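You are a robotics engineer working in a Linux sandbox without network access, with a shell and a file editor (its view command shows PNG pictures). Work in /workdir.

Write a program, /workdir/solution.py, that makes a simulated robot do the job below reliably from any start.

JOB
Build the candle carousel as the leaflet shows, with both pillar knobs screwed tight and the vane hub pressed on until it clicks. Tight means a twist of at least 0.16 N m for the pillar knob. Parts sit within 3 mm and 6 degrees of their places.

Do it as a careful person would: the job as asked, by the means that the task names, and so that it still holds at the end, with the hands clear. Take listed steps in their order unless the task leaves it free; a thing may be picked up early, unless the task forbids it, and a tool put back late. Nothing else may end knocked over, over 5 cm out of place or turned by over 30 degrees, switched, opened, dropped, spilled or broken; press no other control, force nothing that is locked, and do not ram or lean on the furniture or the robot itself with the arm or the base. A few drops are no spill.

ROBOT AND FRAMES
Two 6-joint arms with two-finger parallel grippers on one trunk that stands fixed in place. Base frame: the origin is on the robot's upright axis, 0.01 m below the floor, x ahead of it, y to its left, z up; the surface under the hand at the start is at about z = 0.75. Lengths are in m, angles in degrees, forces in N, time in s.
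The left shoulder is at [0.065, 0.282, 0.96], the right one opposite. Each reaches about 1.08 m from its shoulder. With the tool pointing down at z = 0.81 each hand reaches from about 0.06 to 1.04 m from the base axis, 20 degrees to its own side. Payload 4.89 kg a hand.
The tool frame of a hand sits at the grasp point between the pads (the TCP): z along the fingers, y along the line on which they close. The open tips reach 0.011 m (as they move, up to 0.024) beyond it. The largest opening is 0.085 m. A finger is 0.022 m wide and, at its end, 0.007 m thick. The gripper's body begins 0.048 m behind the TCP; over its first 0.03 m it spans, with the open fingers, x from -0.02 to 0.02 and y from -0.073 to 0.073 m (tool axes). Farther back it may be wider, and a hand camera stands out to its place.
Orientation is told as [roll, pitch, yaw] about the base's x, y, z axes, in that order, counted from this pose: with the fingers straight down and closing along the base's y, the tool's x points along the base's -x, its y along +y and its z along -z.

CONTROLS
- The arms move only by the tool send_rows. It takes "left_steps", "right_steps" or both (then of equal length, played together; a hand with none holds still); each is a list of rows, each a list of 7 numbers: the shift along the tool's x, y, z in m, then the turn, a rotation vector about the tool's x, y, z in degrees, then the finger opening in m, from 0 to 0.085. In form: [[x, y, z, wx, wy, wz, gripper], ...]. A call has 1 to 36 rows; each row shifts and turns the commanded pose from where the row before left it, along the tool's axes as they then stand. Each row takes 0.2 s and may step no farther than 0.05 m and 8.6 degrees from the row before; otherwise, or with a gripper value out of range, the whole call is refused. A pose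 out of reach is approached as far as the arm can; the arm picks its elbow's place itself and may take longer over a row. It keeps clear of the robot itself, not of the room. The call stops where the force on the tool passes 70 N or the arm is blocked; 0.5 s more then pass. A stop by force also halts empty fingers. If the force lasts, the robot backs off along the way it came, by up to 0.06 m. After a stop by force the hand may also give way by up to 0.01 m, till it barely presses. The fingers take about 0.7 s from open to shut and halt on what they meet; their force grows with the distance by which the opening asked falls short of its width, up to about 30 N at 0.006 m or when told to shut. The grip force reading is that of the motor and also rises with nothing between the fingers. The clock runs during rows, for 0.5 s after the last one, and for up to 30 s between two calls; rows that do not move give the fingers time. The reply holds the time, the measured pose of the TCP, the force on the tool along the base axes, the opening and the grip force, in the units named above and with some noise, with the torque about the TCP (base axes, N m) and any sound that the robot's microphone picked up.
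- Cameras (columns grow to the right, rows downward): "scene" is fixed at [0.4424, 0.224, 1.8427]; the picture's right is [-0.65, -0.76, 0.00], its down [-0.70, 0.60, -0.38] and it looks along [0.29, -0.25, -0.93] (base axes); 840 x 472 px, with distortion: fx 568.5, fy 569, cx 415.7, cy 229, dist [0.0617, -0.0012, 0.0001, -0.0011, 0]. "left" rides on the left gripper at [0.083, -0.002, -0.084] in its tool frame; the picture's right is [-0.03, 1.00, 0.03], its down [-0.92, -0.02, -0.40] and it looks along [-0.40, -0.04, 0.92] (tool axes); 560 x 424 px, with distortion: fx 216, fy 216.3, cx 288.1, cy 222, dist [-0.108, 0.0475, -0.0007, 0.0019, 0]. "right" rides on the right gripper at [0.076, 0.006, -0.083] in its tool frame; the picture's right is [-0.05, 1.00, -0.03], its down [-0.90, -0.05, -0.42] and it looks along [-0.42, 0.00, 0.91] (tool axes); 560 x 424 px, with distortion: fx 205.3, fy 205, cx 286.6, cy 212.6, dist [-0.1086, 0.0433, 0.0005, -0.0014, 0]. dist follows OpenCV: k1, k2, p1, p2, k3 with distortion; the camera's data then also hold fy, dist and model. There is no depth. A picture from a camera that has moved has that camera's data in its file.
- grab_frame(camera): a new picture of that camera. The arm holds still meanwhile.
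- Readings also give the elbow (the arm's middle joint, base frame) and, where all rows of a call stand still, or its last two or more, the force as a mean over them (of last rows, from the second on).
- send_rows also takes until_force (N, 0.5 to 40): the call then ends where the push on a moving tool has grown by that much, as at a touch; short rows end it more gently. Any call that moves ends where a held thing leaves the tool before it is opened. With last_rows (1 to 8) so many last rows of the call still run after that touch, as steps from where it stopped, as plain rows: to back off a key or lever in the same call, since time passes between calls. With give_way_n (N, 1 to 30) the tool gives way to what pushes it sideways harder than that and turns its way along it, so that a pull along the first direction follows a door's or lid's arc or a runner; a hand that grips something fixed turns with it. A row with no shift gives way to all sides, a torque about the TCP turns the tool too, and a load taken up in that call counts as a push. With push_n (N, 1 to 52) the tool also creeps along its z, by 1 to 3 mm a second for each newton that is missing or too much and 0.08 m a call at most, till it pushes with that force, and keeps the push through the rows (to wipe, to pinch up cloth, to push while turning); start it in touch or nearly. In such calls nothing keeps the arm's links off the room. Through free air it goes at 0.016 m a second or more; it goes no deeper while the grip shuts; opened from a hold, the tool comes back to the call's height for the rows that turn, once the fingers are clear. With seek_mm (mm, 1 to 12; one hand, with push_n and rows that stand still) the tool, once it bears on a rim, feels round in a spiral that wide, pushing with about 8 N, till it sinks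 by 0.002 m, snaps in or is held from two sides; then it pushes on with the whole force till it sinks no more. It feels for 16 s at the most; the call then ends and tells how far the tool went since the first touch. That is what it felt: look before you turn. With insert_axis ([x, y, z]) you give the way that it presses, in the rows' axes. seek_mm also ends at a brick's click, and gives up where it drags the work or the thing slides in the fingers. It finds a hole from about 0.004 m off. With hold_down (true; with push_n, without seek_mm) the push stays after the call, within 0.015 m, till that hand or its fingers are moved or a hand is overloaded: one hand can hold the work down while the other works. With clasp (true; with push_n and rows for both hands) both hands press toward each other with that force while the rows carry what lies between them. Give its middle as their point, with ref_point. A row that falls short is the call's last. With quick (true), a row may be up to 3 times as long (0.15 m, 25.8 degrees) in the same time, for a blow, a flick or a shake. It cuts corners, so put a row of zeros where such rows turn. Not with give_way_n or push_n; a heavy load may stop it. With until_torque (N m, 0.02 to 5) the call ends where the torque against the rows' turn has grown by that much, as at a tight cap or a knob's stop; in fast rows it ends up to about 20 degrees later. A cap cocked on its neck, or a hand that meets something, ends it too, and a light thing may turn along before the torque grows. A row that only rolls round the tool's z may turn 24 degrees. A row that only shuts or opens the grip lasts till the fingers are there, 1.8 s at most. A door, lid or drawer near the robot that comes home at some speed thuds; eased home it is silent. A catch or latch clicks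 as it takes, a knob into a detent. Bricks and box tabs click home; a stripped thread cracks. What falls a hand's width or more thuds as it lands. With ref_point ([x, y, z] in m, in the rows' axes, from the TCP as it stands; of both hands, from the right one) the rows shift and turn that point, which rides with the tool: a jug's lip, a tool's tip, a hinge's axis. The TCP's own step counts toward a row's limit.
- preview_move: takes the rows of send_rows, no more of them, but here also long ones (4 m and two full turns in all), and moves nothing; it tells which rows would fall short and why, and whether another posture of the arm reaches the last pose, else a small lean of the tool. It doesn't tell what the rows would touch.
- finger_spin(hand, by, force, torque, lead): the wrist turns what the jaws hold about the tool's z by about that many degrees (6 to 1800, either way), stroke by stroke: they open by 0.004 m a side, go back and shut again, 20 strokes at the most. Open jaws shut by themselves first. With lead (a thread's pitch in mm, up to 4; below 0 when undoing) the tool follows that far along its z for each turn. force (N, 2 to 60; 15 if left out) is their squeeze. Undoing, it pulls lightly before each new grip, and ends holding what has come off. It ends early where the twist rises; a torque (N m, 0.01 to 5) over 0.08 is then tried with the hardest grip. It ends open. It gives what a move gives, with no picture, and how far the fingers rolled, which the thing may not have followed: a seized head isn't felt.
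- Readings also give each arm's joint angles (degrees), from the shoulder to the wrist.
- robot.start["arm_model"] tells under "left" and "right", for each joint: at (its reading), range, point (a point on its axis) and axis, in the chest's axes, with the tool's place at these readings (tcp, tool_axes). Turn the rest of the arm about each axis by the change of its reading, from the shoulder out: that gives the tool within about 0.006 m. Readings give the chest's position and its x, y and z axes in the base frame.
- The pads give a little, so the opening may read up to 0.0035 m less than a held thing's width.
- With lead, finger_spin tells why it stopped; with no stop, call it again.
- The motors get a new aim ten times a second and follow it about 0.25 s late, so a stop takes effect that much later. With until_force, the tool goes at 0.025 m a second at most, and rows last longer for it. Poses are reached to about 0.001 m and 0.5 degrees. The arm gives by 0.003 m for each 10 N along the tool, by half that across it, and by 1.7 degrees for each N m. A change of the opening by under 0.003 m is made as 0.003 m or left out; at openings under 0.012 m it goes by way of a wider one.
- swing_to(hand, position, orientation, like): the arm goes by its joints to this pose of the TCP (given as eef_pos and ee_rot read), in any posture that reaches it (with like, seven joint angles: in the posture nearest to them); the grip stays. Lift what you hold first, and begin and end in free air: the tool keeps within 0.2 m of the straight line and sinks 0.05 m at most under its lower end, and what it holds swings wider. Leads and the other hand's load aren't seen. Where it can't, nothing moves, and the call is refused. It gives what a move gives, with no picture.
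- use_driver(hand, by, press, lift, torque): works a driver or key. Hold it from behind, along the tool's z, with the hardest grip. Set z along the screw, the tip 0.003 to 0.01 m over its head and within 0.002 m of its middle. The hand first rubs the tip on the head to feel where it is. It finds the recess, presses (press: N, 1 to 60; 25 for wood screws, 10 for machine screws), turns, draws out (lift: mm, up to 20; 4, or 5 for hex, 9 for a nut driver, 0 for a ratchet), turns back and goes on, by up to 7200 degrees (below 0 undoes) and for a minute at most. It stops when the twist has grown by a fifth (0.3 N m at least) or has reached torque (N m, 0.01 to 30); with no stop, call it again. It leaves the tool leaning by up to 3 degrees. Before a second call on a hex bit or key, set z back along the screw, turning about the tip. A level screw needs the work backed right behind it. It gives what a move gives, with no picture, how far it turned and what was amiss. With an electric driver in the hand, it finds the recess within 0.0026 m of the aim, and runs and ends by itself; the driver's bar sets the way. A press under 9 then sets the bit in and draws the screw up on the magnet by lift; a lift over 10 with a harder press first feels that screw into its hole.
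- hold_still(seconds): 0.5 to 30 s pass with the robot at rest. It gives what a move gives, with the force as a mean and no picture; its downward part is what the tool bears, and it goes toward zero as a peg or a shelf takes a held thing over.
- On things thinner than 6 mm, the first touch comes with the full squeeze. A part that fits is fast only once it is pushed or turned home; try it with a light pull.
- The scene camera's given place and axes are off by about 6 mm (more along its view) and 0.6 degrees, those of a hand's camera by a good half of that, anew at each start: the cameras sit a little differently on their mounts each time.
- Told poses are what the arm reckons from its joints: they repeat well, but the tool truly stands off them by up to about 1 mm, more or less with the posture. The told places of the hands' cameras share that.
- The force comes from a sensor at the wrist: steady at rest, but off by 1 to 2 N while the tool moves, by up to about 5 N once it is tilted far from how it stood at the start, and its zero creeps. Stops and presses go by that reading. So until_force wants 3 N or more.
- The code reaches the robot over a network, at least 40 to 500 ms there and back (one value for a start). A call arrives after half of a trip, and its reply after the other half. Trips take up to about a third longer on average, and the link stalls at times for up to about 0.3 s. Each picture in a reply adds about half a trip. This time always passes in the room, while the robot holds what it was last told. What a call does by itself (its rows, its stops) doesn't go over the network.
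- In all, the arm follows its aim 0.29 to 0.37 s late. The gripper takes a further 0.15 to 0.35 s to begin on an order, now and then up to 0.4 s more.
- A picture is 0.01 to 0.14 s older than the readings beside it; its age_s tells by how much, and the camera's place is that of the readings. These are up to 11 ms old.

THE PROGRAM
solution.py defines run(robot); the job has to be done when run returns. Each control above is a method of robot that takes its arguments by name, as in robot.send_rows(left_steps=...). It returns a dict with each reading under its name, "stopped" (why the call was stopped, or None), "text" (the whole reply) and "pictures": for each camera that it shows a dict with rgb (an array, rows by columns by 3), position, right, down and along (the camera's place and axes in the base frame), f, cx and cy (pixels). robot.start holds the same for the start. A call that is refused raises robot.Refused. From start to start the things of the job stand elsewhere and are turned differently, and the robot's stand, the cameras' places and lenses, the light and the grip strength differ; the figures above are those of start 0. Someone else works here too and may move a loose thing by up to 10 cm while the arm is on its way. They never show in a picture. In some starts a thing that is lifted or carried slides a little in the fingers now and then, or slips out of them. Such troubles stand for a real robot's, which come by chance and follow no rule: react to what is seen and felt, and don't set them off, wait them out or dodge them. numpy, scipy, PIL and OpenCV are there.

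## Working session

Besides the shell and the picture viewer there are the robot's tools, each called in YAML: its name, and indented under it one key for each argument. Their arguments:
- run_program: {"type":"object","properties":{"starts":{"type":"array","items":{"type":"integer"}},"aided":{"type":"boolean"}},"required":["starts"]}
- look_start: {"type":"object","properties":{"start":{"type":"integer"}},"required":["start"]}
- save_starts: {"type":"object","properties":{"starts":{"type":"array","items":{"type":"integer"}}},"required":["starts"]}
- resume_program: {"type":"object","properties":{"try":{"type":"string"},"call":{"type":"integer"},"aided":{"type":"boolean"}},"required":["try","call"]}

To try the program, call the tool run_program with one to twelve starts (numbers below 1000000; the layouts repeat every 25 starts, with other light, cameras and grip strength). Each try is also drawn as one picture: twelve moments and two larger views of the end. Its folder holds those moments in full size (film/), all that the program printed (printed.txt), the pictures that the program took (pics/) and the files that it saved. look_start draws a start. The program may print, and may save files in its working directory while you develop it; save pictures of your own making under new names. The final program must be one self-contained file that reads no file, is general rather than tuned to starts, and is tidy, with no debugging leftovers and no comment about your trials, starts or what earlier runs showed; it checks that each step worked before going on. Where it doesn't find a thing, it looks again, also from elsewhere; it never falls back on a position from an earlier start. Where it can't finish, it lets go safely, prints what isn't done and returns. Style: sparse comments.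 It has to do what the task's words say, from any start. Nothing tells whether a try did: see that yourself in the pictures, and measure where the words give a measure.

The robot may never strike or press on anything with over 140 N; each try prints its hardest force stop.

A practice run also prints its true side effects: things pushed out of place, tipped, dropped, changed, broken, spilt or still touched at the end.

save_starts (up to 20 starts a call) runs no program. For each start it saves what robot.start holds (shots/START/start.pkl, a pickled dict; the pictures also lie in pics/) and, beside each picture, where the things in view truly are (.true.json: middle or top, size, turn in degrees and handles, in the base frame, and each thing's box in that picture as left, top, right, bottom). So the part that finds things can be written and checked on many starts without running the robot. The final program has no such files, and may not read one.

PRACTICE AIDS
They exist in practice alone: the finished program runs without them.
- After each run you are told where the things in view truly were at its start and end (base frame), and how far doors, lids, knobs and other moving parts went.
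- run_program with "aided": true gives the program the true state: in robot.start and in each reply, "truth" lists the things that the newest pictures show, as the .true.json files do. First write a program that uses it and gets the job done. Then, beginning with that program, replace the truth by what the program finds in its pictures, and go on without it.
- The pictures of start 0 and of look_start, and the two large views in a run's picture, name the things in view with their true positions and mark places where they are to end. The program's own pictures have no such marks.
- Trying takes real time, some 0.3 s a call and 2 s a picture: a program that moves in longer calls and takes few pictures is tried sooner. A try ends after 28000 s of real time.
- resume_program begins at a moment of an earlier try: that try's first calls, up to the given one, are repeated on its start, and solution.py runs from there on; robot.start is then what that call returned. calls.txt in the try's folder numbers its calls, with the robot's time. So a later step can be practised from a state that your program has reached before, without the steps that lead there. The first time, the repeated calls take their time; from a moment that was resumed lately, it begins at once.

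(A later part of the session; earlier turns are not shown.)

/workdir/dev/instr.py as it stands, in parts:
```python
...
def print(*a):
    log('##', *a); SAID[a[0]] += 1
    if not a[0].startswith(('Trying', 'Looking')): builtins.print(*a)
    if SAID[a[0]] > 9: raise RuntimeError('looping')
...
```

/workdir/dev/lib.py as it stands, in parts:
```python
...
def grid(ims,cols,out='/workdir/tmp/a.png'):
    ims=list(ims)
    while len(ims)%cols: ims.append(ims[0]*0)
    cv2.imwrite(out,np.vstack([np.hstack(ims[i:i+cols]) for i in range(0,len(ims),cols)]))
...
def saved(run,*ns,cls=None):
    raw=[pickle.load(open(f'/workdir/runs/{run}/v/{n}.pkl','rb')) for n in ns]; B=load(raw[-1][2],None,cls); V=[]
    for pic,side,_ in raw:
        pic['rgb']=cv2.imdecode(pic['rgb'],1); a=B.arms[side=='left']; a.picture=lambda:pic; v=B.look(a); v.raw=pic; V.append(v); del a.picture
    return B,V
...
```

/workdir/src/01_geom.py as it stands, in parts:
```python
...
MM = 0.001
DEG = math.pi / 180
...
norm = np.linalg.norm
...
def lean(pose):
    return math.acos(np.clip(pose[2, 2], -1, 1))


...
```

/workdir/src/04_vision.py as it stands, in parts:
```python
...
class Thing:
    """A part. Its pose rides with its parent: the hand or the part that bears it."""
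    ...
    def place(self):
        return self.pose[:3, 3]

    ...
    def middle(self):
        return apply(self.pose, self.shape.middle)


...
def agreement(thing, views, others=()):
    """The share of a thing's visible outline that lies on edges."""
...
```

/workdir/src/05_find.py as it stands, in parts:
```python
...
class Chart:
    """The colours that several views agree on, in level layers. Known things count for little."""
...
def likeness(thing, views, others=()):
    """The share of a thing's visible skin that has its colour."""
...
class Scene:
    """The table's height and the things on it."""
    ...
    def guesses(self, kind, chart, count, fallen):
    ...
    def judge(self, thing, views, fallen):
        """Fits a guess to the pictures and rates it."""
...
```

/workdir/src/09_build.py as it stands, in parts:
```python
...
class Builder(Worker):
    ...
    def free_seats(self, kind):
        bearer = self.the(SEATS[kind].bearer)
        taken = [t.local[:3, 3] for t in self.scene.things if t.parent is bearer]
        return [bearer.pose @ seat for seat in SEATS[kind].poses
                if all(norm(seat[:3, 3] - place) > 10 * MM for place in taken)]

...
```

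```bash
cd /workdir && cat src/09_build.py
```

```text
# ---------------------------------------------------------------- building

Seats = collections.namedtuple("Seats", "bearer poses entry")
SEATS = {
    "tealight": Seats("base", [frame(cup * MM) for cup in CUPS], 6.5 * MM),
    "turntable": Seats("base", [frame(Z * 22 * MM)], 18 * MM),
    "tree": Seats("turntable", [frame(peg * MM) for peg in PEGS], 10.5 * MM),
    "snowman": Seats("turntable", [frame(peg * MM) for peg in PEGS], 10.5 * MM),
    "pillar": Seats("base", [frame((rod + Z * 22) * MM) for rod in RODS], 134 * MM),
    "crossbar": Seats("base", [frame(Z * 134 * MM)], 46 * MM),
    "knob": Seats("base", [frame((rod + Z * 151.8) * MM) for rod in RODS], 4.5 * MM),
    "hub": Seats("base", [frame(Z * 166 * MM)], 14 * MM),
    "vane": Seats("hub", [frame(polar(20, a, 14.7) * MM, Z * a) for a in np.arange(6) * 60 * DEG], 11.5 * MM),
}
GUIDES = {"crossbar": ["turntable"], "knob": ["crossbar"], "hub": ["crossbar", "turntable"],
          "tree": ["turntable"], "snowman": ["turntable"], "vane": ["hub"]}
PLUGS = "tealight", "turntable", "vane"
SLACK = {"tealight": 3.3 * MM, "knob": 2.0 * MM, "hub": 4.5 * MM}
PLAY = {"base": freedom(3, 0, 0, 2), "turntable": freedom(0, 0, 2.5, 8), "crossbar": freedom(0.3, 0, 0, 0.2),
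        "hub": freedom(0.7, 0.3, 0.5, 8)}
SLIDES = {"knob": (0.7, 0.4, 3, 0.3, 0.7, 0.3), "tealight": (0.5, 0.4, 3, 0.5, 2, 0.5), "vane": (2, 0.4, 3, 1.3, 5, 1.3)}
IN_FINGERS = {kind: np.repeat([MM, DEG], 3) * SLIDES.get(kind, (1, 0.4, 3, 0.5, 3, 0.5)) for kind in SEATS}
Rotor = collections.namedtuple("Rotor", "period grip_height grip_width")
ROTORS = {"turntable": Rotor(120, 138 * MM, 5.6 * MM), "hub": Rotor(60, 29.5 * MM, 14 * MM)}
SPINDLE_TIP = Z * 158 * MM
KNOB_TORQUE, KNOB_LEAD, KNOB_TRAVEL = 0.21, 1.25, 7.5 * MM
DROOP = frame(Z * 0.3 * MM, Y * 3 * DEG)


class Builder(Worker):
    """Follows the leaflet."""

    def mounted(self, kind):
        return [t for t in self.scene.all(kind) if isinstance(t.parent, Thing)]

    def to_do(self):
        return [kind for kind in LEAFLET if len(self.mounted(kind)) < KIT[kind]]

    def build(self):
        self.survey()
        tries, inspected = collections.Counter(), False
        while self.to_do() or not inspected:
            step = (self.to_do() or ["inspection"])[0]
            tries[step] += 1
            if tries[step] > 24 + 8 * KIT.get(step, 0):
                raise Unfinished(f"too many tries at the {step}")
            try:
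                self.find_lost()
                if not self.to_do():
                    inspected = self.inspect()
                elif self.base_is_handy(spare=-6 * MM * bool(self.mounted("tealight"))) or self.mounted("turntable"):
                    self.advance(step)
                else:
                    self.shift_base()
            except Trouble as trouble:
                print(f"Trying again: {trouble}.")

    def withdraw(self):
        """Puts down whatever is in hand and takes both arms clear."""
        failures = Trouble, Unfinished, self.robot.Refused
        if arm := self.holder():
            with contextlib.suppress(*failures):
                self.stage(arm.held)
        if arm := self.holder():
            with contextlib.suppress(*failures):
                arm.shift(Z * (self.scene.height - arm.held.place[2]), 4 * MM, until_force=3)
                self.release(arm)
        for arm in self.arms * 2:
            with contextlib.suppress(*failures):
                self.travel(arm, arm.rest)

    def inspect(self):
        hub, views = self.the("hub"), []
        for _ in range(2):
            views.append(self.peer(hub.place, views))
        self.locate(views, [self.the("base"), hub])
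        for vane in self.mounted("vane"):
            self.check(vane, views, [self.the("base"), hub])
        return True

    def base_is_handy(self, pose=None, spare=0.0):
        """Whether the main arm reaches the knobs and the hub with its fingers straight down."""
        pose = self.the("base").pose if pose is None else pose
        places = apply(pose, np.array([RODS[0] + Z * 205, RODS[1] + Z * 205, Z * 250]) * MM)
        outward = unit((pose[:3, 3] - self.main.root) * (1, 1, 0))
        return all(self.main.joints(tool_pose(place + outward * (spare + 0.008), heading(outward))) is not None
                   for place in places)

    def shift_base(self):
        """One step toward a base within reach: clears a part out of its way, or else carries it."""
        if arm := self.holder():
            return self.stage(arm.held)
        base = self.the("base")
        space = self.space(base, *self.mounted("tealight"))
        for place, blockers in self.sites(base):
            goals = [pose for spin in sorted(spins(180, 15), key=lambda spin: -spin[0, 0])
                     if self.base_is_handy(pose := shifted(base.pose @ spin, place - base.place), 0.012)]
            move = goals and space.move(self.arms, base, base.pose, base.sunk, goals[:1], base.sunk, True)
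            if move and blockers:
                self.reserved = np.vstack([apply(frame(p), base.shape.cloud) for p in np.linspace(base.place, place, 4)])
                return self.stage(blockers[0])
            if move:
                self.pick(move)
                return self.set_down(move.arm, move.goal)
        raise Unfinished("the base can't be brought within reach")

    def sites(self, base):
        """Places for the base, the best first, each with the parts that lie in the way to it."""
        floor = Floor(self.table, np.zeros((0, 3)))
        spots = floor.spots[floor.room(ring(0.085, 0)) > 0]
        reach = {arm: norm(spots - arm.root[:2], axis=1) for arm in self.arms}
        ways = spots - base.place[:2]
        costs = 10 * norm(ways, axis=1) + 99 * (reach[self.main] > 0.86) + (reach[self.other(self.main)] > 0.86)
        blocked = {}
        for thing in self.scene.things:
            if thing is not base:
                points = apply(thing.pose, thing.shape.cloud)[:, :2] - base.place[:2]
                points = points[thin(points, 8 * MM)]
                shares = np.clip(ways @ points.T / ((ways * ways).sum(1)[:, None] + 1e-9), 0, 1)
                distance = norm(points - shares[..., None] * ways[:, None], axis=2).min(1)
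                blocked[thing] = distance < min(0.115, norm(points, axis=1).min() - MM)
                small = thing.kind in SEATS and thing.kind not in TALL
                costs += blocked[thing] * (0.7 if small else 99)
                costs += 0.4 * (thing.kind in SEATS) * ramp(cdist(ways, points).min(1), 0.15, 0.115)
        for k in np.argsort(costs)[:(costs < 99).sum()]:
            yield np.array([*spots[k], self.scene.height]), [t for t in blocked if blocked[t][k]]

    def free_seats(self, kind):
        bearer = self.the(SEATS[kind].bearer)
        taken = [t.local[:3, 3] for t in self.scene.things if t.parent is bearer]
        return [bearer.pose @ seat for seat in SEATS[kind].poses
                if all(norm(seat[:3, 3] - place) > 10 * MM for place in taken)]

    def mounting(self, thing, start, limit=math.inf):
        seats, rise = self.free_seats(thing.kind), SEATS[thing.kind].entry + HOVER
        return self.space(thing).move(self.arms, thing, start, thing.sunk, seats, rise, True, limit)

    def advance(self, kind):
        """One step toward the next part of this kind: picks one up, or sets the one in hand in place."""
        if arm := self.holder():
            wanted = arm.held.kind == kind
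            if wanted and arm.grasp.final and arm.misses < 2:
                if put := self.delivery(arm, self.free_seats(kind), SEATS[kind].entry + HOVER):
                    return self.mount(arm, put[1])
            return self.stage(arm.held, onward=wanted)
        loose = [t for t in self.scene.all(kind) if not t.parent]
        loose.sort(key=lambda t: self.space(t).covers(t) + norm(t.place - self.the("base").place))
        best = None
        for thing in [t for t in loose if t.fumbles < 2]:
            best = self.turning(thing, thing.pose, best[0] - 1 if best else math.inf) or best
            if best and best[0] < 4.5:
                break
        if best and best[1]:
            return self.turn_rotor(self.the(SEATS[kind].bearer), best[1])
        if best:
            return self.pick(best[2])
        return self.stage(next((t for t in loose if self.space(t).grip(self.arms, t)), loose[0]), onward=True)

    def delivery(self, arm, goals, rise):
        """(cost, goal) for the thing in hand. If it has slid, it may have to be let go a little above."""
        space, thing = self.space(arm.held), arm.held
        for short in (0, 2.5 * MM, 6 * MM)[:2 + (rise == HOVER)]:
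            poses = [shifted(goal, Z * short) for goal in goals]
            if put := space.easiest(arm, thing.kind, arm.grasp, inverse(thing.local), poses, rise - short):
                return put[0], shifted(put[1], -Z * short)
        return None

    def turning(self, thing, start, limit=math.inf):
        """(cost, angle, move): the best way to mount a thing, after turning the rotor by that angle."""
        bearer, best = self.the(SEATS[thing.kind].bearer), None
        before = bearer.local
        for angle in sorted(range(-180, 180, 20), key=abs) if bearer.kind in ROTORS else [0]:
            bearer.local = before @ frame(turn=Z * angle * DEG)
            effort = bool(angle) + abs(angle) / 600
            if move := self.mounting(thing, start, limit - effort):
                limit = move.cost + effort
                best = limit, angle * DEG, move
        bearer.local = before
        return best

    def stage(self, thing, onward=False, depth=0):
        """Picks a thing up, or lays it down, on its way to a better spot on the table."""
        arm, space, options = self.holder(), self.space(thing), []
        if thing.kind in TOPS:
            return self.set_down(arm, frame((*thing.place[:2], self.scene.height), Z * heading(thing.pose[:3, 0])))
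        if not arm and not space.grip(self.arms, thing):
            return self.make_room(thing, depth)
        for spot in self.spots(thing, space):
            limit = min([40] + [cost for cost, _ in options])
            if arm:
                move = self.delivery(arm, [spot], HOVER)
            else:
                above = [shifted(spot, Z * 5 * MM)]
                move = space.move(self.arms, thing, thing.pose, thing.sunk, above, HOVER, False, limit)
            if move:
                then = onward and self.turning(thing, spot, min(20, limit - move[0]))
                options.append((move[0] + (then[0] if then else 20 * onward), move))
        if not options:
            raise Unfinished(f"there is no way to lay the {thing.kind} down")
        move = cheapest(options)[1]
        return self.set_down(arm, move[1]) if arm else self.pick(move)

    def make_room(self, thing, depth):
        blockers, move = self.blockers(thing)
        parts = [t for t in blockers if t.kind != "rack"]
        if parts and depth < 2:
            balls = move.arm.body(thing.pose @ move.hold)
            self.reserved = np.vstack([ring(ball[3] * share, 0, ball[:3]) for ball in balls[20:] for share in (0.5, 1)])
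            return self.stage(parts[0], depth=depth + 1)
        if not any(self.shift_rack(rack, thing, set(blockers) - {rack}) for rack in blockers if rack not in parts):
            raise Unfinished(f"there is no room to grip the {thing.kind}")
        return None

    def turn_rotor(self, rotor, angle):
        before, (_, height, width) = rotor.local, ROTORS[rotor.kind]
        place = apply(rotor.pose, Z * (height + tip_reach(width)))
        arm = self.main
        pose = tool_pose(place, heading(place - arm.root) - angle / 2)
        then = [turned(pose, Z * angle * k / 4, place) for k in range(5)]
        self.travel(arm, shifted(pose, Z * 0.03), then, width + 0.024)
        self.locate([self.look(arm)], [self.the("base"), rotor])
        place = apply(rotor.pose, Z * (height + tip_reach(width)))
        arm.move(shifted(pose, place - pose[:3, 3]), until_force=6)
        arm.set_grip(0)
        arm.move(turned(arm.aim, Z * angle, place))
        rotor.local = before @ frame(turn=Z * angle)
        arm.set_grip(width + 0.024)
        arm.shift(Z * 0.03)
        self.locate([self.look(arm)], [self.the("base"), rotor])

    def watch(self, arm, point, then):
        """Sets the other hand's camera where it sees the held thing meet its seat from the side."""
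        watcher, thing, space = self.other(arm), arm.held, self.space()
        balls = np.vstack([arm.body(pose) for pose in [arm.aim, *then]])
        low = shifted(arm.pose, -Z * 0.012)
        solids = [(t.shape, low @ t.local if t is thing else t.pose) for t in self.scene.things]
        solids.append((arm.hand(arm.opening).shape, low))
        chosen = np.argsort(norm(thing.shape.skin[:200], axis=1))[:90]
        skin = apply(low @ thing.local, thing.shape.skin[chosen] + 2 * MM * thing.shape.normals[chosen])
        seat = ring(6 * MM, (3 if thing.kind in PLUGS else -4) * MM, point)
        candidates = [(watcher.aim, point - apply(watcher.aim, watcher.lens[:3, 3]))]
        ahead = unit(candidates[0][1]) @ (watcher.aim @ watcher.lens)[:3, :3]
        candidates = candidates * int(ahead[2] > 0.85 and -0.4 < ahead[1] < -0.05)
        candidates += outlooks(watcher, point, (8, 18, 28, 40, 55), (0.17, 0.21, 0.26, 0.33))
        queue = sorted((6 * norm(sight) - 2 * min(0.8, abs(unit(sight) @ low[:3, 1])) + watcher.effort(pose), k, False)
                       for k, (pose, sight) in enumerate(candidates))
        while queue:
            cost, k, rated = heapq.heappop(queue)
            pose, sight = candidates[k]
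            if rated:
                if legs := [[]] if pose is watcher.aim else space.route(watcher, pose, 0, arm.body(arm.aim), WIDE):
                    self.drive(watcher, legs, WIDE)
                    return [arm, watcher]
            elif apart(watcher, [pose], balls, 0.03) and space.room(watcher, pose, WIDE) > TRANSIT + 4 * MM:
                seen = [in_sight(point - sight, points, solids, balls[:ARM_BALLS]).mean() for points in (skin, seat)]
                heapq.heappush(queue, (cost + ramp(seen[0], 0.3, 0) + 1.5 * ramp(seen[1], 0.6, 0), k, True))
        return [arm]

    def riders(self, rotor):
        return [t for t in self.scene.things if t.parent is rotor and rotor.kind in ROTORS]

    def play(self, part):
        return freedom(0, 0, 0.1, 8) if part.kind == "turntable" and self.mounted("crossbar") else PLAY[part.kind]

    def measure(self, views, guides, thing=None, reaches=COARSE):
        """Fits the guiding parts and the thing over them together, so that the cameras' errors cancel."""
        parts = [(t, t.local, np.eye(4), self.play(t)) for t in guides]
        if thing and thing.parent in self.arms:
            pad = thing.parent.pads()
            parts.append((thing, pad, inverse(pad) @ thing.local, IN_FINGERS[thing.kind]))
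        elif thing:
            parts.append((thing, thing.local, np.eye(4), freedom(1, 1, 3, 3)))
        tolds, sigmas = [view.told for view in views], np.array([part[3] for part in parts])

        def update(x):
            changes = np.zeros(sigmas.shape)
            changes[sigmas > 0] = x[3 * len(views):]
            for view, told, shift in zip(views, tolds, x[:3 * len(views)].reshape(-1, 3)):
                view.told = shifted(told, shift)
            for (part, before, after, _), change in zip(parts, changes):
                part.local = before @ frame(change[:3], change[3:]) @ after

        shown = dict.fromkeys(t for part in parts for t in [part[0], *self.riders(part[0])])
        focus = thing and apply(thing.pose, np.array([Z * 0] + RODS * (thing.kind == "crossbar")) * MM)
        solve(list(itertools.product(shown, views)), update, [0.7 * MM] * 3 * len(views) + [*sigmas[sigmas > 0]],
              self.scene.things, reaches, focus)
        return [agreement(part[0], views, self.scene.things) for part in parts]

    def locate(self, views, guides, thing=None):
        """Measures the guiding parts, searching farther for any that doesn't fit, and then a held thing."""
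        things, befores = self.scene.things, [part.local for part in guides]
        scores = self.measure(views, guides)
        for part, before, score in zip(guides, befores, scores):
            if score < 0.55 and part.kind != "crossbar":
                period = ROTORS[part.kind].period if part.kind in ROTORS else 20
                axes, trials = part.pose, [(-score - 0.06, part.local)]
                for part.local in [before @ spin for spin in spins(period, period / 8)]:
                    trials.append((-refine(part, views, self.play(part), things, axes, reaches=(8, 6, 4, 2)), part.local))
                part.local = cheapest(trials)[1]
        for rotor in [part for part in guides if self.riders(part)]:
            trials, fitted = [], rotor.local
            for angle in range(0, 360, ROTORS[rotor.kind].period):
                rotor.local = fitted @ frame(turn=Z * angle * DEG)
                fit = sum(rating(rider, views, things) for rider in self.riders(rotor))
                trials.append((0.25 * bool(angle) - fit, rotor.local))
            rotor.local = cheapest(trials)[1]
        if thing:
            self.find_in_fingers(views, thing)
        if thing or min(scores) < 0.55:
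            scores = self.measure(views, guides, thing, FINE)
        if scores[0] < 0.3 and not guides[0].alarms:
            guides[0].lost = True
            raise Trouble("the base has been moved")

    def find_in_fingers(self, views, thing):
        """Tries the ways in which a held thing may have slid. The farther, the better it has to fit."""
        arm, play, trials = thing.parent, IN_FINGERS[thing.kind], []
        arm.settle()
        pad = arm.pads()
        before = inverse(pad) @ thing.local
        near = [frame(Z * by * MM, Y * turn * DEG) for by in (0, 3, 6) for turn in (0, -4, 4)]
        far = [frame((x * MM, 0, z * MM), Y * turn * DEG)
               for x, z, turn in itertools.product((-6, 0, 6), (0, 8), (-24, -10, 0, 10, 24))]
        for starts, reaches in ((near, FINE), (near[:1], COARSE), (far, COARSE)):
            for start in starts if starts is not far or cheapest(trials)[0] > -0.5 else []:
                thing.local = pad @ start @ before
                score = refine(thing, views, play, self.scene.things, arm.pose @ pad, reaches=reaches)
                slide = inverse(pad) @ thing.local @ inverse(before)
                trials.append((0.025 * norm([*slide[:3, 3], *turn_of(slide)] / play) - score, thing.local))
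        thing.local = cheapest(trials)[1]

    def mount(self, arm, goal):
        thing, kind = arm.held, arm.held.kind
        bearer, entry = self.the(SEATS[kind].bearer), SEATS[kind].entry
        guides = [self.the(name) for name in ["base", *GUIDES.get(kind, [])]]
        seat, pose = inverse(bearer.pose) @ goal, goal @ inverse(thing.local)
        hover, then = shifted(pose, Z * (entry + HOVER)), [pose, backed(pose)]
        aside = pose[:3, 1] * math.copysign(0.035, pose[:3, 1] @ (arm.root - pose[:3, 3]))
        then += {"crossbar": [shifted(hover, aside)], "knob": [pose @ spin for spin in spins(360, 30)]}.get(kind, [])
        self.shunned.append(pose)
        arm.misses, arm.clicks = arm.misses + 1, 0
        self.travel(arm, hover, then)
        cameras = self.watch(arm, goal[:3, 3] + Z * entry, then)

        def target():
            return bearer.pose @ seat

        def spindle():
            return shifted(target(), (apply(guides[1].pose, SPINDLE_TIP) - target()[:3, 3]) * (1, 1, 0))

        try:
            self.locate([self.look(camera) for camera in cameras], guides, thing)
            if kind == "crossbar":
                self.engage(cameras, guides, spindle, entry, 30 * MM, aside)
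                turntable, entry = guides.pop(), 22.5 * MM
                turntable.local = frame(turntable.local[:3, 3], Z * heading(turntable.local[:3, 0]))
            self.engage(cameras, guides, target, entry)
        except Trouble:
            if arm.held:
                arm.shift(Z * max(0, hover[2, 3] - arm.aim[2, 3]), 0.006)
            raise
        if kind == "hub":
            self.press_home(arm)
        if kind == "knob":
            self.tighten(arm)
        self.release(arm)
        thing.attach(bearer)
        thing.local = seat @ {"vane": DROOP, "knob": frame(-Z * KNOB_TRAVEL)}.get(kind, np.eye(4))
        views = [self.look(camera) for camera in cameras]
        if kind in ("knob", "hub"):
            self.locate(views, guides + [thing] * (kind == "hub"))
        else:
            self.check(thing, views, guides)
        self.start_afresh()
        for view in views:
            self.audit(view)

    def check(self, thing, views, guides):
        """Sees whether a mounted thing sits in its place. If not, it counts as loose again."""
        seat = thing.local
        for thorough in (False, True):
            if thorough:
                thing.local = seat
                self.locate(views, guides)
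            score = self.measure(views, guides, thing)[-1]
            off = inverse(seat) @ thing.local
            if score > (0.3 if thorough else 0.5) and norm(off[:3, 3]) < 3 * MM and lean(off) < 6 * DEG:
                thing.local = seat @ frame(turn=turn_of(off) * (thing.kind in PLAY))
                return
        thing.attach(None)
        thing.sunk, thing.lost = SEATS[thing.kind].entry + 12 * MM, score < 0.5
        raise Trouble(f"the {thing.kind} does not sit right")

    def engage(self, cameras, guides, target, entry, end=0.0, aside=0):
        """Lines the held thing up over its seat and lowers it by touch until it is `end` above it."""
        arm = cameras[0]
        thing = arm.held
        slack = SLACK.get(thing.kind, 2.3 * MM)

        def over(height, offset):
            pose = shifted(target(), Z * height + offset) @ inverse(thing.local)
            if arm.joints(pose) is None or gap(pose, arm.aim)[1] > 10 * DEG:
                arm.misses -= 0.6
                raise Trouble(f"the {thing.kind} or its seat has turned")
            arm.move(pose, 4 * MM, until_force=6)
            arm.trim(thing.local[:3, 3], [*(target()[:3, 3] + offset)[:2], thing.place[2]])

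        def left():
            return thing.place[2] - target()[2, 3] - end

        for attempt in range(4):
            over(entry + 5 * MM, aside)
            self.locate([self.look(camera) for camera in cameras], guides, thing)
            over(entry + 3 * MM, polar(1.2 * MM * (attempt > 1), attempt * math.pi + arm.misses * 1.6))
            arm.shift(-Z * min(left() + 2.5 * MM * (not end), 0.024), 1.5 * MM, until_force=4.5)
            stalls = int(left() > entry - end - 1.5 * MM)
            while left() > (slack if stalls else 1.2 * MM) and stalls < 3:
                before = left()
                if stalls != 1:
                    far = left() > 0.02
                    arm.shift(-Z * (left() - 0.01 if far else left() + 2.5 * MM), (4 if far else 1.5) * MM,
                              until_force=7, give_way_n=2)
                elif SEATS[thing.kind].bearer == "base" and not end and (attempt or left() < entry - 4 * MM):
                    arm.seek()
                elif left() > entry - end - 1.5 * MM:
                    break
                stalls = stalls + 1 if before - left() < 1.5 * MM else 0
            if left() < slack:
                return
            arm.shift(Z * (entry - end + 5 * MM - left()), 0.006)
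        raise Trouble(f"the {thing.kind} does not go in")

    def press_home(self, arm):
        light = arm.force[2]
        for _ in range(18):
            if not arm.clicks and arm.force[2] - light < 52:
                arm.shift(-Z * 2 * MM)
        arm.move(seated := arm.pose)
        if not arm.clicks:
            if arm.shift(Z * 0.03, 2 * MM, until_force=5):
                raise Trouble("the hub did not click")
            arm.move(seated, 2 * MM)

    def tighten(self, arm):
        knob, top = arm.held, arm.pose[2, 3]
        for _ in range(7):
            arm.spin(by=1800, force=15, torque=KNOB_TORQUE, lead=KNOB_LEAD)
            if "torque asked" in (arm.stopped or "") and top - arm.pose[2, 3] > KNOB_TRAVEL / 2:
                return
            if "on nothing" in (arm.stopped or ""):
                self.release(arm)
                knob.lost = True
                raise Trouble("the knob fell off its rod")
        raise Unfinished("a knob does not come tight")


def run(robot):
    builder = Builder(robot)
    try:
        builder.build()
        print("The carousel is built.")
    except (Trouble, Unfinished, robot.Refused) as reason:
        print(f"Stopped, as {reason}. Not done: {', '.join(builder.to_do()) or 'the last look at the vanes'}.")
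    builder.withdraw()
```

```bash
cd /workdir && cat dev/instr.py dev/mk.sh dev/lg.sh dev/lib.py dev/ed.py; ls runs | tail -20; df -h . | tail -1
```

```text
# ======== dev instrumentation
import os, pickle, time, glob, traceback, builtins
np.set_printoptions(precision=1, suppress=True, linewidth=200)
class Rec:
    def __init__(s, r): s.r, s.start, s.Refused, s.n, s.last, s.truth = r, r.start, r.Refused, 0, r.start, []
    def __getattr__(s, name):
        def call(**k):
            s.n += 1; rep = getattr(s.r, name)(**k)
            if 'right_eef_pos' in rep: s.last = rep
            if name == 'grab_frame':
                s.truth = rep.get('truth') or []; rep['pictures'][k['camera']]['n'] = s.n; rep['pictures'][k['camera']]['truth'] = s.truth
            else:
                h = k.get('hand') or ('left' if 'left_steps' in k else 'right'); F = np.array(rep[h + '_wrist_force'])
                snd = [l for l in rep['text'].split('\n') if 'heard' in l]
                if rep['stopped'] or snd or norm(F) > 7 or name != 'send_rows':
                    log('   ', name[:4], h[0], {a: b for a, b in k.items() if 'steps' not in a}, 'F', F, 'g%.1f z%.1f' % (rep[h + '_opening'] / MM, rep[h + '_eef_pos'][2] / MM), (rep['stopped'] or '')[:130], snd or '')
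            return rep
        return call
def log(*a):
    with open('log.txt', 'a') as f: builtins.print('%d %.0fs' % (R_.n, R_.last['t']), *a, file=f)
SAID = collections.Counter()
def print(*a):
    log('##', *a); SAID[a[0]] += 1
    if not a[0].startswith(('Trying', 'Looking')): builtins.print(*a)
    if SAID[a[0]] > 9: raise RuntimeError('looping')
def eul(p): return Rotation.from_matrix(p[:3, :3]).as_euler('xyz', degrees=True)
TN = {'base': 'carousel base', 'tree': 'fir tree', 'tealight': 'tealight', 'knob': 'knob', 'hub': 'hub'}
def terr(t, truth):
    if isinstance(truth, dict): truth = truth.get('things', [])
    c = [x for x in truth if x['name'].endswith(TN.get(t.kind, t.kind))]
    mid = apply(t.pose, Z * .078) if t.kind == 'base' else t.middle
    if not c: return '-'
    x = min(c, key=lambda x: norm(mid - x['centre'])); return f"err{(mid - x['centre']) / MM} tilt {lean(t.pose) / DEG:.1f}/{x['tilt']}"
def overlay(v, things, others, focus, size=380):
    uv = v.project(apply(focus.pose, focus.shape.points)); lo, hi = np.maximum(uv.min(0) - 25, 0), np.minimum(uv.max(0) + 25, v.size)
    k = size / max((hi - lo).max(), 10); c = (lo + hi) / 2; M = np.array([[k, 0, size / 2 - k * c[0]], [0, k, size / 2 - k * c[1]]])
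    im = cv2.warpAffine(v.rgb, M, (size, size), flags=cv2.INTER_CUBIC)[:, :, ::-1].copy()
    for t in things:
        o = Outline(t, v, others)
        if len(o.points) > 3:
            for p in o.pixels() @ M[:, :2].T + M[:, 2]: cv2.circle(im, (int(p[0] * 16), int(p[1] * 16)), 12, (255, 255, 0) if t is focus else (255, 0, 255), -1, cv2.LINE_AA, 4)
    cv2.putText(im, f'{v.raw["n"]} {v.mount.side} {focus.kind}', (2, 12), 0, .45, (0, 255, 0)); return im
def dump(B):
    T = B.scene.things; ref = lambda p: None if p is None else ('t', T.index(p)) if isinstance(p, Thing) else ('a', B.arms.index(p))
    return dict(B={k: v for k, v in vars(B).items() if k not in ('robot', 'scene', 'arms', 'main', 'survey')}, main=ref(getattr(B, 'main', None)), z=B.scene.height,
        T=[dict(vars(t), shape=None, parent=ref(t.parent)) for t in T],
        A=[dict({k: v for k, v in vars(a).items() if k not in ('robot', 'hands')}, held=ref(a.held), grasp=vars(a.grasp) if getattr(a, 'grasp', None) else None) for a in B.arms])
def load(d, robot, cls=None):
    B = object.__new__(cls or Builder); vars(B).update(d['B']); B.robot = robot
    T = [object.__new__(Thing) for _ in d['T']]; B.arms = [object.__new__(Arm) for _ in d['A']]; B.scene = Scene(d['z'], T)
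    ref = lambda r: r and (T if r[0] == 't' else B.arms)[r[1]]; B.main = ref(d['main'])
    for t, e in zip(T, d['T']): vars(t).update(vars(Thing(e['kind'], None))); vars(t).update(e, shape=SHAPES[e['kind']], parent=ref(e['parent']))
    for a, e in zip(B.arms, d['A']):
        g = None
        if e['grasp']: g = object.__new__(Grasp); vars(g).update(e['grasp'])
        vars(a).update(e, robot=robot, hands={}, held=ref(e['held']), grasp=g)
    return B
def wrap_(cls, name):
    def deco(f):
        old = getattr(cls, name); setattr(cls, name, lambda s, *a, **k: f(old, s, *a, **k))
    return deco
def instrument():
    @wrap_(View, '__init__')
    def _(old, s, pic, *a): old(s, pic, *a); s.raw = pic
    @wrap_(Worker, 'look')
    def _(old, s, arm):
        v = old(s, arm); pickle.dump((dict(v.raw, rgb=cv2.imencode('.png', v.rgb)[1]), arm.side, dump(s)), open(f'v/{v.raw["n"]}.pkl', 'wb')); return v
    @wrap_(Worker, 'find_lost')
    def _(old, s):
        pickle.dump(dump(s), open(f'ck/{R_.n}.pkl', 'wb')); L = R_.last
        with open('ck/index.txt', 'a') as f: builtins.print(R_.n, L['t'], *L['right_eef_pos'], *L['left_eef_pos'], file=f)
        log('-- ck cpu%.0f' % time.process_time()); lost = [t for t in s.scene.things if t.lost]; old(s)
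        for t in lost: log('found', t.kind, t.place / MM, eul(t.pose), terr(t, R_.truth))
    @wrap_(Worker, 'confirm')
    def _(old, s, t, views):
        p = t.place.copy(); r = old(s, t, views)
        log('  confirm', t.kind, r, '%.2f' % rating(t, views, s.scene.things), 'moved', (t.place - p) / MM, terr(t, R_.truth))
        cv2.imwrite(f'ov/{R_.n:04d}_c_{t.kind}.jpg', overlay(views[-1], [t], s.scene.things, t)); return r
    @wrap_(Worker, 'pick')
    def _(old, s, m):
        log('PICK', m.thing.kind, m.arm.side, m.thing.place / MM, 'tool', eul(m.thing.pose @ m.hold @ DOWN), 'cost %.1f' % m.cost, 'final' * m.grasp.final); old(s, m)
    @wrap_(Arm, 'trim')
    def _(old, s, p, q): n = R_.n; old(s, p, q); log('    trim', R_.n - n, (apply(s.pose, p) - q) / MM, 'drift', (s.pose - s.aim)[:3, 3] / MM)
    @wrap_(Arm, 'set_grip')
    def _(old, s, o): old(s, o); o or log('  opening %.1f' % (s.opening / MM))
    @wrap_(Worker, 'set_down')
    def _(old, s, arm, g): log('SET', arm.held.kind, g[:3, 3] / MM); old(s, arm, g)
    @wrap_(Worker, 'feel_table')
    def _(old, s): h = old(s); log('table seen %.4f felt %.4f' % (s.scene.height, h)); return h
    @wrap_(Builder, 'turn_rotor')
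    def _(old, s, r, a): log('TURN', r.kind, round(a / DEG)); old(s, r, a)
    @wrap_(Builder, 'mount')
    def _(old, s, arm, g): log('MOUNT', arm.held.kind, 'tool', eul(g @ inverse(arm.held.local) @ DOWN)); old(s, arm, g)
    @wrap_(Worker, 'release')
    def _(old, s, arm): log('  release at', (arm.held.place - Z * s.scene.height) / MM, 'F', arm.force); return old(s, arm)
    @wrap_(Builder, 'measure')
    def _(old, s, views, bearers, thing=None, *a):
        return old(s, views, bearers, thing, *a) if INLOC else told(old, s, views, bearers, thing, *a)
    @wrap_(Builder, 'locate')
    def _(old, s, *a):
        INLOC.append(1)
        try: told(old, s, *a)
        finally: INLOC.pop()
    INLOC = []
    def told(old, s, views, bearers, thing=None, *a):
        parts = [*bearers] + [thing] * bool(thing); before = [p.local for p in parts]; r0 = old(s, views, bearers, thing, *a); r = r0 or [agreement(p, views, s.scene.things) for p in parts]
        truth = [x for v in views for x in (v.raw['truth'].get('things', []) if isinstance(v.raw['truth'], dict) else v.raw['truth'])]
        log('  m%d' % len(views), ' | '.join(f'{p.kind} {sc:.2f} d{(p.local - b)[:3, 3] / MM} r{turn_of(p.local @ inverse(b)) / DEG} {terr(p, truth)}' for p, b, sc in zip(parts, before, r)))
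        cv2.imwrite(f'ov/{R_.n:04d}_m_{parts[-1].kind}.jpg', np.hstack([overlay(v, parts, s.scene.things, parts[-1]) for v in views])); return r0
run_ = run
def run(robot):
    global R_, Builder
    R_ = Rec(robot); instrument()
    for d in ('ck', 'ov', 'v'): os.makedirs(d, exist_ok=True)
    S = robot.start
    if S['t'] > 1:
        key = np.array([S['t'] / 3000, *S['right_eef_pos'], *S['left_eef_pos']]); c = []
        for f in glob.glob('/workdir/runs/*/ck/index.txt'):
            for l in open(f):
                n, *x = map(float, l.split()); x[0] /= 3000; c.append((norm(key - x), f.replace('index.txt', '%d.pkl' % n), int(n)))
        e, f, R_.n = min(c); log('resume', f, e); B = load(pickle.load(open(f, 'rb')), R_); B.survey = lambda: None
        cls = Builder; cls.__new__ = lambda *a: B; cls.__init__ = lambda *a: None
    try: run_(R_)
    except Exception: log(traceback.format_exc()); builtins.print(traceback.format_exc().split('\n')[-2])
    builtins.print(*[f'{k[14:-1]} x{n};' for k, n in SAID.items() if k.startswith('Trying')])
    import resource; log('END cpu%.0f mem%.0f' % (time.process_time(), resource.getrusage(0).ru_maxrss / 1e3))
#!/bin/sh
cd /workdir; cat src/*.py dev/instr.py > solution.py; python3 -c "import ast;ast.parse(open('solution.py').read())"
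#!/bin/sh
# lg.sh run from to
awk -v a=${2:-0} -v b=${3:-99999} '$1+0>=a && $1+0<=b || $1+0==0' /workdir/runs/$1/log.txt | grep -v -e '-- ck' | sed -E "s/ +/ /g; s/\[ /[/g; s/ \]/]/g; s/stopped in row ([0-9]+) \([a-z]+ hand\): the force on the tool changed.*/STOP\1/; s/'until_force': /uf/; s/\{'push_n[^}]*\}/SEEK/; s/\{'hand[^}]*\}//; s/; the commanded pose.*//; s/, 'give_way_n': / gw/; s/-0\.( |\])/0\1/g; s/([0-9])\.( |\])/\1\2/g; s/tilt 0.0\/0//g; s/err\[[^]]*[0-9]{2}[^]]*\]( tilt [0-9.\/]*)?//g; s/([ [-])0\./\1./g; s/^([0-9]+) [0-9]+s/\1/; s/r\[0 0 (-?\.[0-4]|0)\]//g; s/ +/ /g"
import os; os.environ['OPENBLAS_NUM_THREADS']='1'
import glob,pickle,sys,time,json
for f in sorted(glob.glob('/workdir/src/*.py')): exec(compile(open(f).read(),f,'exec'))
np.set_printoptions(precision=4,suppress=True,linewidth=200)
hand_shape=lambda g,l:Hand(g,l).shape
class Mnt:
    def __init__(s,fix=None): s.fix=np.eye(4) if fix is None else fix
def pview(f,mounts):
    c=pickle.load(open(f,'rb')); T=frame(c['tool'][0]); T[:3,:3]=c['tool'][1]
    v=View(c,mounts[c['hand']]); v.blockers=[(hand_shape(c['g'],inverse(T)@v.told),T)]; v.name=f.split('/')[-1]; v.hand=c['hand']; v.tool=T; return v
def asdict(v):
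    P=v.pose; return dict(rgb=v.rgb,position=P[:3,3],right=P[:3,0],down=P[:3,1],along=P[:3,2],f=v.focal[0],fy=v.focal[1],cx=v.centre[0],cy=v.centre[1],dist=v.dist)
def overlay(v,things,others=(),size=420,pad=12,found=False,box=None):
    uv=np.vstack([v.project(apply(t.pose,t.shape.points)) for t in things]); lo,hi=np.maximum(uv.min(0)-pad,0),np.minimum(uv.max(0)+pad,v.size)
    if box is not None: lo,hi=np.array(box[:2]),np.array(box[2:])
    k=size/max((hi-lo).max(),10); c=(lo+hi)/2; M=np.array([[k,0,size/2-k*c[0]],[0,k,size/2-k*c[1]]])
    im=cv2.warpAffine(v.rgb,M,(size,size),flags=cv2.INTER_CUBIC)[:,:,::-1].copy()
    for t in things:
        o=Outline(t,v,others)
        if len(o.points)<4: continue
        for p in o.pixels()@M[:,:2].T+M[:,2]: cv2.circle(im,(int(p[0]*16),int(p[1]*16)),10,(255,255,0),-1,cv2.LINE_AA,4)
    cv2.putText(im,getattr(v,'name',''),(2,12),0,.4,(0,255,0)); return im
def grid(ims,cols,out='/workdir/tmp/a.png'):
    ims=list(ims)
    while len(ims)%cols: ims.append(ims[0]*0)
    cv2.imwrite(out,np.vstack([np.hstack(ims[i:i+cols]) for i in range(0,len(ims),cols)]))
from ortho import truth
import re
NAMES={'carousel base':'base','fir tree':'tree','cream tealight':'tealight'}
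def survey(n):
    M={h:Mnt() for h in('right','left')}; V=[]
    for i,c in enumerate(pickle.load(open(f'/workdir/data/s{n}.pkl','rb'))):
        v=View(c,M[c['hand']]); v.blockers=[(hand_shape(c['g'],inverse(c['tool'])@v.told),c['tool'])]; v.name=f'{n}:{i}'; v.tool=c['tool']; V.append(v)
    return M,V
SV=sorted(int(re.findall(r'\d+',f)[-1]) for f in glob.glob('/workdir/data/s*.pkl'))
def eul(p): return Rotation.from_matrix(p[:3,:3]).as_euler('xyz',degrees=True).round(1)
def world(n):
    M,V=survey(n); w=pickle.load(open(f'/workdir/data/w{n}.pkl','rb')); S=Scene(); S.height=w['z']; S.things=[Thing(k,p) for k,p in w['things']]
    for h in M: M[h].fix=w['fix'][h]; balance(M[h],[v for v in V if v.mount is M[h]],S.height)
    return M,V,S
_s=open('/workdir/dev/instr.py').read(); exec(_s[_s.index('TN = '):_s.index('def overlay')]); exec(_s[_s.index('def dump'):_s.index('def wrap_')])
exec(_s[_s.index('def overlay'):_s.index('def dump')].replace('def overlay','def ovl'))
def saved(run,*ns,cls=None):
    raw=[pickle.load(open(f'/workdir/runs/{run}/v/{n}.pkl','rb')) for n in ns]; B=load(raw[-1][2],None,cls); V=[]
    for pic,side,_ in raw:
        pic['rgb']=cv2.imdecode(pic['rgb'],1); a=B.arms[side=='left']; a.picture=lambda:pic; v=B.look(a); v.raw=pic; V.append(v); del a.picture
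    return B,V
def ck(run,n,cls=None): return load(pickle.load(open(f'/workdir/runs/{run}/ck/{n}.pkl','rb')),None,cls)
def show(a,p): return f'{(p[:3,3]*1e3).round()} {eul(p@DOWN).round()} q{(a.joints(p,False)/DEG).round()}'
def sub(p,*pairs):
    import glob; p=glob.glob('/workdir/'+p+'*')[0]; s=open(p).read()
    for x in pairs:
        if len(x)==3:
            assert s.count(x[0])==1,(p,x[0],s.count(x[0])); a=s.index(x[0]); b=s.index(x[1],a+1) if x[1] else len(s); s=s[:a]+x[2]+s[b:]
        else:
            assert s.count(x[0])==1,(p,x[0],s.count(x[0])); s=s.replace(*x)
    open(p,'w').write(s)
030_start107
030_start110
030_start114
030_start116
031_start110
032_start110
033_start110
034_start107
035_start107
036_start107
037_start107
037_start116
037_start119
037_start120
038_start103
038_start104
038_start110
038_start112
038_start114
038_start118
/dev/vda        252G  5.5G   76G   7% /
```

```bash
cd /workdir && cp -r src bak/src_c && sh dev/lg.sh 038_start118 | grep -v trim | grep -E "PICK|SET|##|found|MOUNT|thud" | cut -c1-170 | head -70
```

```text
43 PICK crossbar right [675.6 37.5 733.6] tool [0 0 98.6] cost 1.1 final
57 SET crossbar [864.8 -116.8 733.8]
58 ## Trying again: the crossbar slipped out of the fingers.
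58 ## Looking for the crossbar.
72 found crossbar [665.4 41.3 733.7] [0 0 79.2] err[.4 -.7 .7] tilt .0/180
72 PICK tealight left [728.1 90.7 733.7] tool [0 0 -14.9] cost .1 final
79 ## Trying again: something has been moved.
79 ## Looking for the tealight.
89 found tealight [748.4 1.4 734.1] [0 0 0] 
89 PICK tealight left [748.4 1.4 734.1] tool [0 0 -15] cost .1 final
104 SET tealight [684.8 173.2 733.8]
111 PICK tealight left [829.7 79.9 733.8] tool [0 0 -14.9] cost .1 final
123 SET tealight [814.8 263.2 733.8]
130 PICK hub right [866.4 -8.8 734.3] tool [0 -12 24.5] cost .1 
143 SET hub [874.8 -146.8 733.8]
150 PICK tree left [778.8 -74 733.8] tool [0 0 -30.1] cost .1 
163 SET tree [734.8 -106.8 733.8]
170 PICK base left [945.3 185.6 733.6] tool [0 -12 39.9] cost .2 final
185 SET base [794.8 13.2 733.8]
191 PICK tealight right [913.9 -62.5 734] tool [0 -25 90.3] cost 2.2 final
204 MOUNT tealight tool [0 -25.3 -2.3]
210 ## Trying again: the tealight slipped out of the fingers.
210 ## Looking for the tealight.
229 found tealight [724.6 11.2 772.2] [169.2 75.5 -71.9] 
229 PICK tealight right [757.3 -157.1 733.8] tool [0 0 -30] cost .9 final
239 MOUNT tealight tool [0 .2 12.7]
277 ## Trying again: the tealight or its seat has turned.
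277 SET tealight [784.8 -246.8 733.8]
284 PICK tealight left [686 173.5 733.8] tool [0 0 -45] cost .9 final
299 MOUNT tealight tool [0 0 -12.3]
320 PICK tealight left [815.8 263.7 733.8] tool [0 0 0] cost .8 final
333 MOUNT tealight tool [0 -.1 -27.6]
349 PICK tealight right [782.3 -243.7 733.8] tool [0 0 30] cost .9 final
355 ## Trying again: something has been moved.
355 ## Looking for the tealight.
368 found tealight [720.5 10.6 755] [0 0 0] 
368 PICK tealight right [720.5 10.6 755] tool [0 0 30] cost 1.7 final
381 MOUNT tealight tool [0 0 17.4]
399 PICK tealight right [782.7 -243.7 733.8] tool [0 -25 30] cost 1.4 final
414 MOUNT tealight tool [0 -25.2 -42.6]
434 PICK turntable right [1108.4 -132.5 733.9] tool [0 -55 16.8] cost 3.9 final
449 MOUNT turntable tool [0 -55 17.3]
450 ## Trying again: the turntable slipped out of the fingers.
450 ## Looking for the turntable.
458 found turntable [1110.7 -131.6 733.8] [0 0 30.2] err[.7 .4 .8] 
458 PICK turntable right [1110.7 -131.6 733.8] tool [0 -65 15.2] cost 4.4 final
471 MOUNT turntable tool [0 -64.9 32.3]
486 PICK tree left [735.2 -106.3 733.8] tool [0 -25 45] cost 2.3 final
502 MOUNT tree tool [.5 -24.5 -117.5]
534 PICK tree right [849 -234.5 733.7] tool [0 -25 -15.1] cost 2.0 final
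549 MOUNT tree tool [-2 -22.9 48]
579 PICK snowman right [798.8 -191.7 734] tool [0 -25 .1] cost .8 final
594 MOUNT snowman tool [-2.8 -24 45]
613 PICK pillar left [1051.6 -.7 745.9] tool [0 -55 -30.1] cost 2.8 final
626 MOUNT pillar tool [0 -55 -12.6]
645 PICK pillar right [1061.3 -53.2 745.9] tool [0 -55 14.8] cost 2.5 final
657 MOUNT pillar tool [0 -54.8 47.6]
678 ## Stopped, as there is no way to grip the crossbar. Not done: crossbar, knob, hub, vane.
```

```bash
cd /workdir && cat dev/pics.py; ls runs/038_start118/v | sort -n | awk '$1+0>=200 && $1+0<=235' | tr '\n' ' '
```

```text
import sys,pickle,cv2,numpy as np
r=sys.argv[1]; ims=[]
for n in sys.argv[2:]:
    if '_' in n: r=n; continue
    pic,side,_=pickle.load(open(f'/workdir/runs/{r}/v/{n}.pkl','rb')); im=cv2.imdecode(pic['rgb'],1)[:,:,::-1].copy(); cv2.putText(im,f'{n} {side}',(2,12),0,.45,(0,255,0)); ims.append(im)
c=min(3,len(ims))
while len(ims)%c: ims.append(ims[0]*0)
cv2.imwrite('/workdir/tmp/a.png',np.vstack([np.hstack(ims[i:i+c]) for i in range(0,len(ims),c)]))
216.pkl 220.pkl 224.pkl 227.pkl 229.pkl 232.pkl 235.pkl 
```

```bash
cd /workdir && python3 dev/pics.py 038_start118 216 220 224 227 229 232 && sh dev/lg.sh 038_start118 191 230 | cut -c1-200
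```

```text
191 confirm base True .52 moved [.6 .5 0] err[.4 -.2 .8] 
191 PICK tealight right [913.9 -62.5 734] tool [0 -25 90.3] cost 2.2 final
194 confirm tealight True .68 moved [-.2 .1 0] 
197 confirm tealight True .75 moved [0 0 0] 
202 trim 3 [.3 1 .5] drift [-.8 -.1 -.2]
203 opening 36.8
204 MOUNT tealight tool [0 -25.3 -2.3]
209 send r {} F [.5 2 -.1] g24.4 z822.1 stopped in row 4 (right hand): the held thing left the tool
210 ## Trying again: the tealight slipped out of the fingers.
210 ## Looking for the tealight.
229 found tealight [724.6 11.2 772.2] [169.2 75.5 -71.9] 
229 PICK tealight right [757.3 -157.1 733.8] tool [0 0 -30] cost .9 final
```

View /workdir/tmp/a.png

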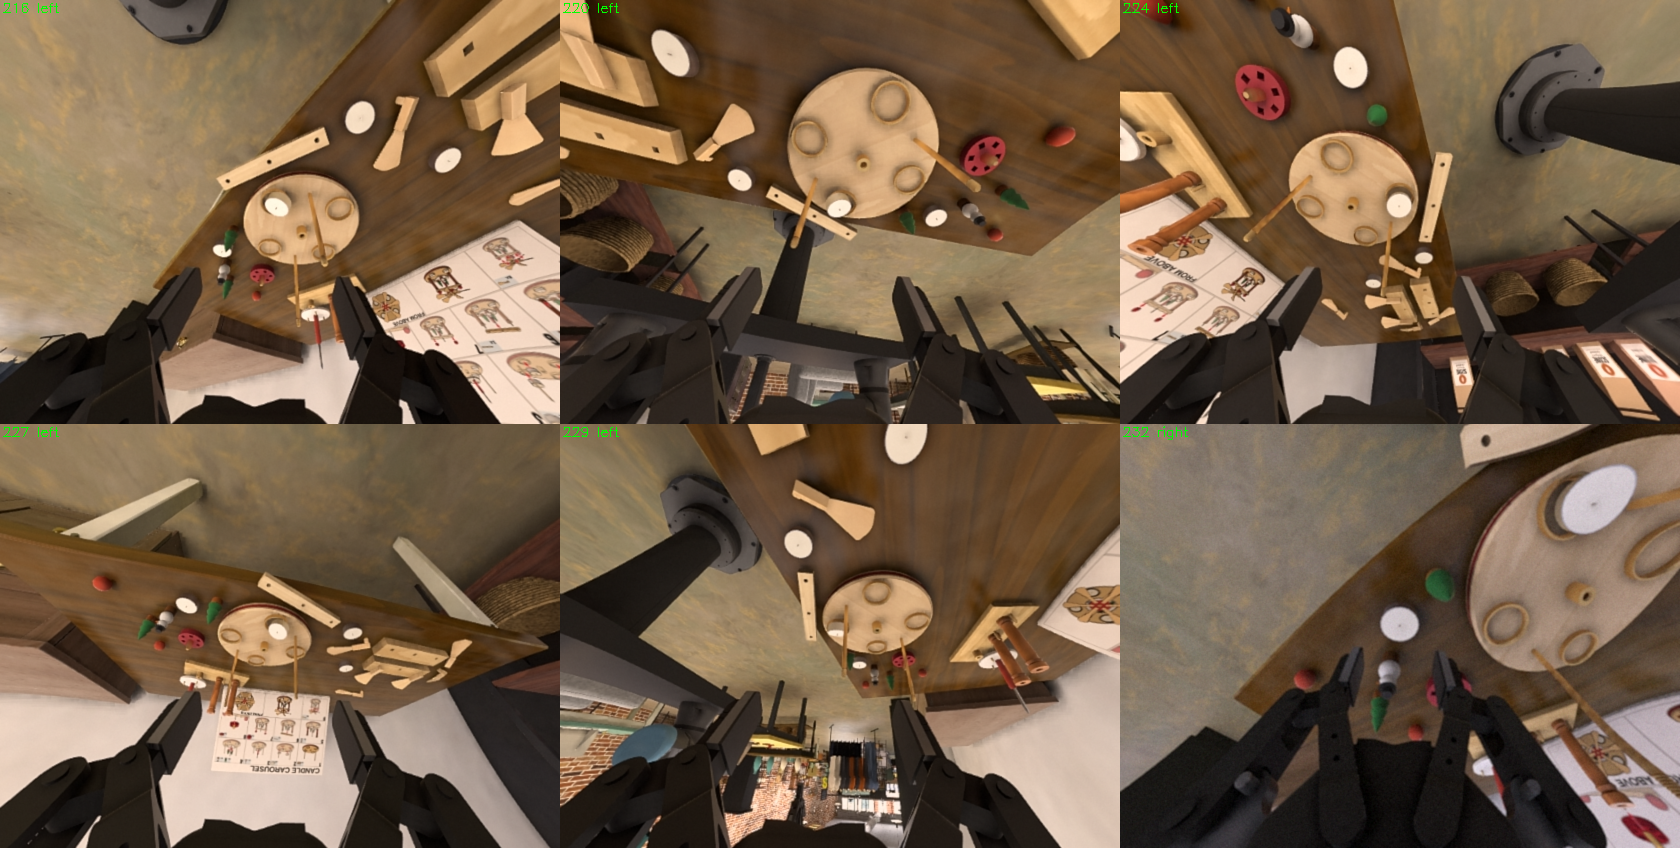

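```bash
cd /workdir/dev && cat > t118.py <<'E'
from lib import *
B,V=saved('038_start118',216,220,224,227,229)
S=B.scene; thing=[t for t in S.things if t.lost][0]
print(thing.place, S.height)
point=np.array([*thing.middle[:2],S.height]); region=(point-.22,point+.22)
known=Scene(S.height,[t for t in S.things if not t.lost])
ch=Chart(V[:3],*region,known.things)
ims=[]
for g in known.guesses('tealight',ch,8,False)[:6]:
    p=g.place.copy(); r=known.judge(g,V[:3],False); print(p/MM,g.place/MM,r,agreement(g,V[:3],known.things),likeness(g,V[:3],known.things))
for s in B.free_seats('tealight'):
  for fallen in (False,True):
    g=Thing('tealight',s); r=known.judge(g,V[:3],fallen); print('seat',s[:3,3]/MM,g.place/MM,lean(g.pose)/DEG,r,agreement(g,V[:3],known.things),likeness(g,V[:3],known.things))
    if norm(s[:2,3]-(.72,.01))<.02: ims+=[ovl(v,[g],known.things,g,300) for v in V]
grid(ims,5)
E
python3 t118.py
```

```text
[0.7211 0.017  0.7881] 0.7337610163211851
[719.5245  17.5664 754.761 ] [720.4439  18.4092 754.8521] 0.39367020469440683 0.3936702046944065 0.8566119
[731.5245  11.5664 754.761 ] [720.6619  18.3137 754.8672] 0.3941682751454893 0.3941682751454889 0.8583472
[725.5245  29.5664 754.761 ] [720.5181  18.4401 754.8629] 0.3913618742438448 0.39136187424384483 0.85634553
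[ 755.5245 -159.4336  733.761 ] [ 756.4492 -158.1734  733.7609] 0.19991641138744412 0.666388037958147 0.0
[713.5245   5.5664 754.761 ] [720.403   18.356  754.8587] 0.38575830997164406 0.38575830997164434 0.8571234
[686.5245 173.5664 733.761 ] [686.5245 173.5664 733.761 ] 0.0 0.0 0.0
seat [870.3029  10.71   755.761 ] [872.0808  17.9684 755.7319] 0.0 0.13761106721734342 0.45862203231723625 5.3311865e-05
seat [870.3029  10.71   755.761 ] [872.976   14.0764 752.041 ] 11.265993003692525 0.15924952429897093 0.5308317265698792 0.0
seat [798.4233  88.7057 755.761 ] [795.7037  87.9701 755.7418] 0.0 0.13051634559631037 0.4341130437264968 0.00065057847
seat [798.4233  88.7057 755.761 ] [793.2076  90.4075 749.3621] 10.094855939594334 0.17061906795643542 0.5687302039221438 0.0
seat [720.4276  16.8261 755.761 ] [720.6982  18.3083 755.8247] 0.0 0.4282791037597816 0.42827910375978145 0.86840945
seat [720.4276  16.8261 755.761 ] [720.9691  20.3067 761.9465] 20.70261342406476 0.7878746636323725 0.7878746636323735 0.9238199
seat [792.3072 -61.1696 755.761 ] [794.91   -65.5931 755.7295] 0.0 0.12505909260379405 0.41013315600773337 0.004923134
seat [792.3072 -61.1696 755.761 ] [801.2886 -69.7532 744.6822] 17.081885042185966 0.18872324027087192 0.6215492009218297 0.003633633
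```

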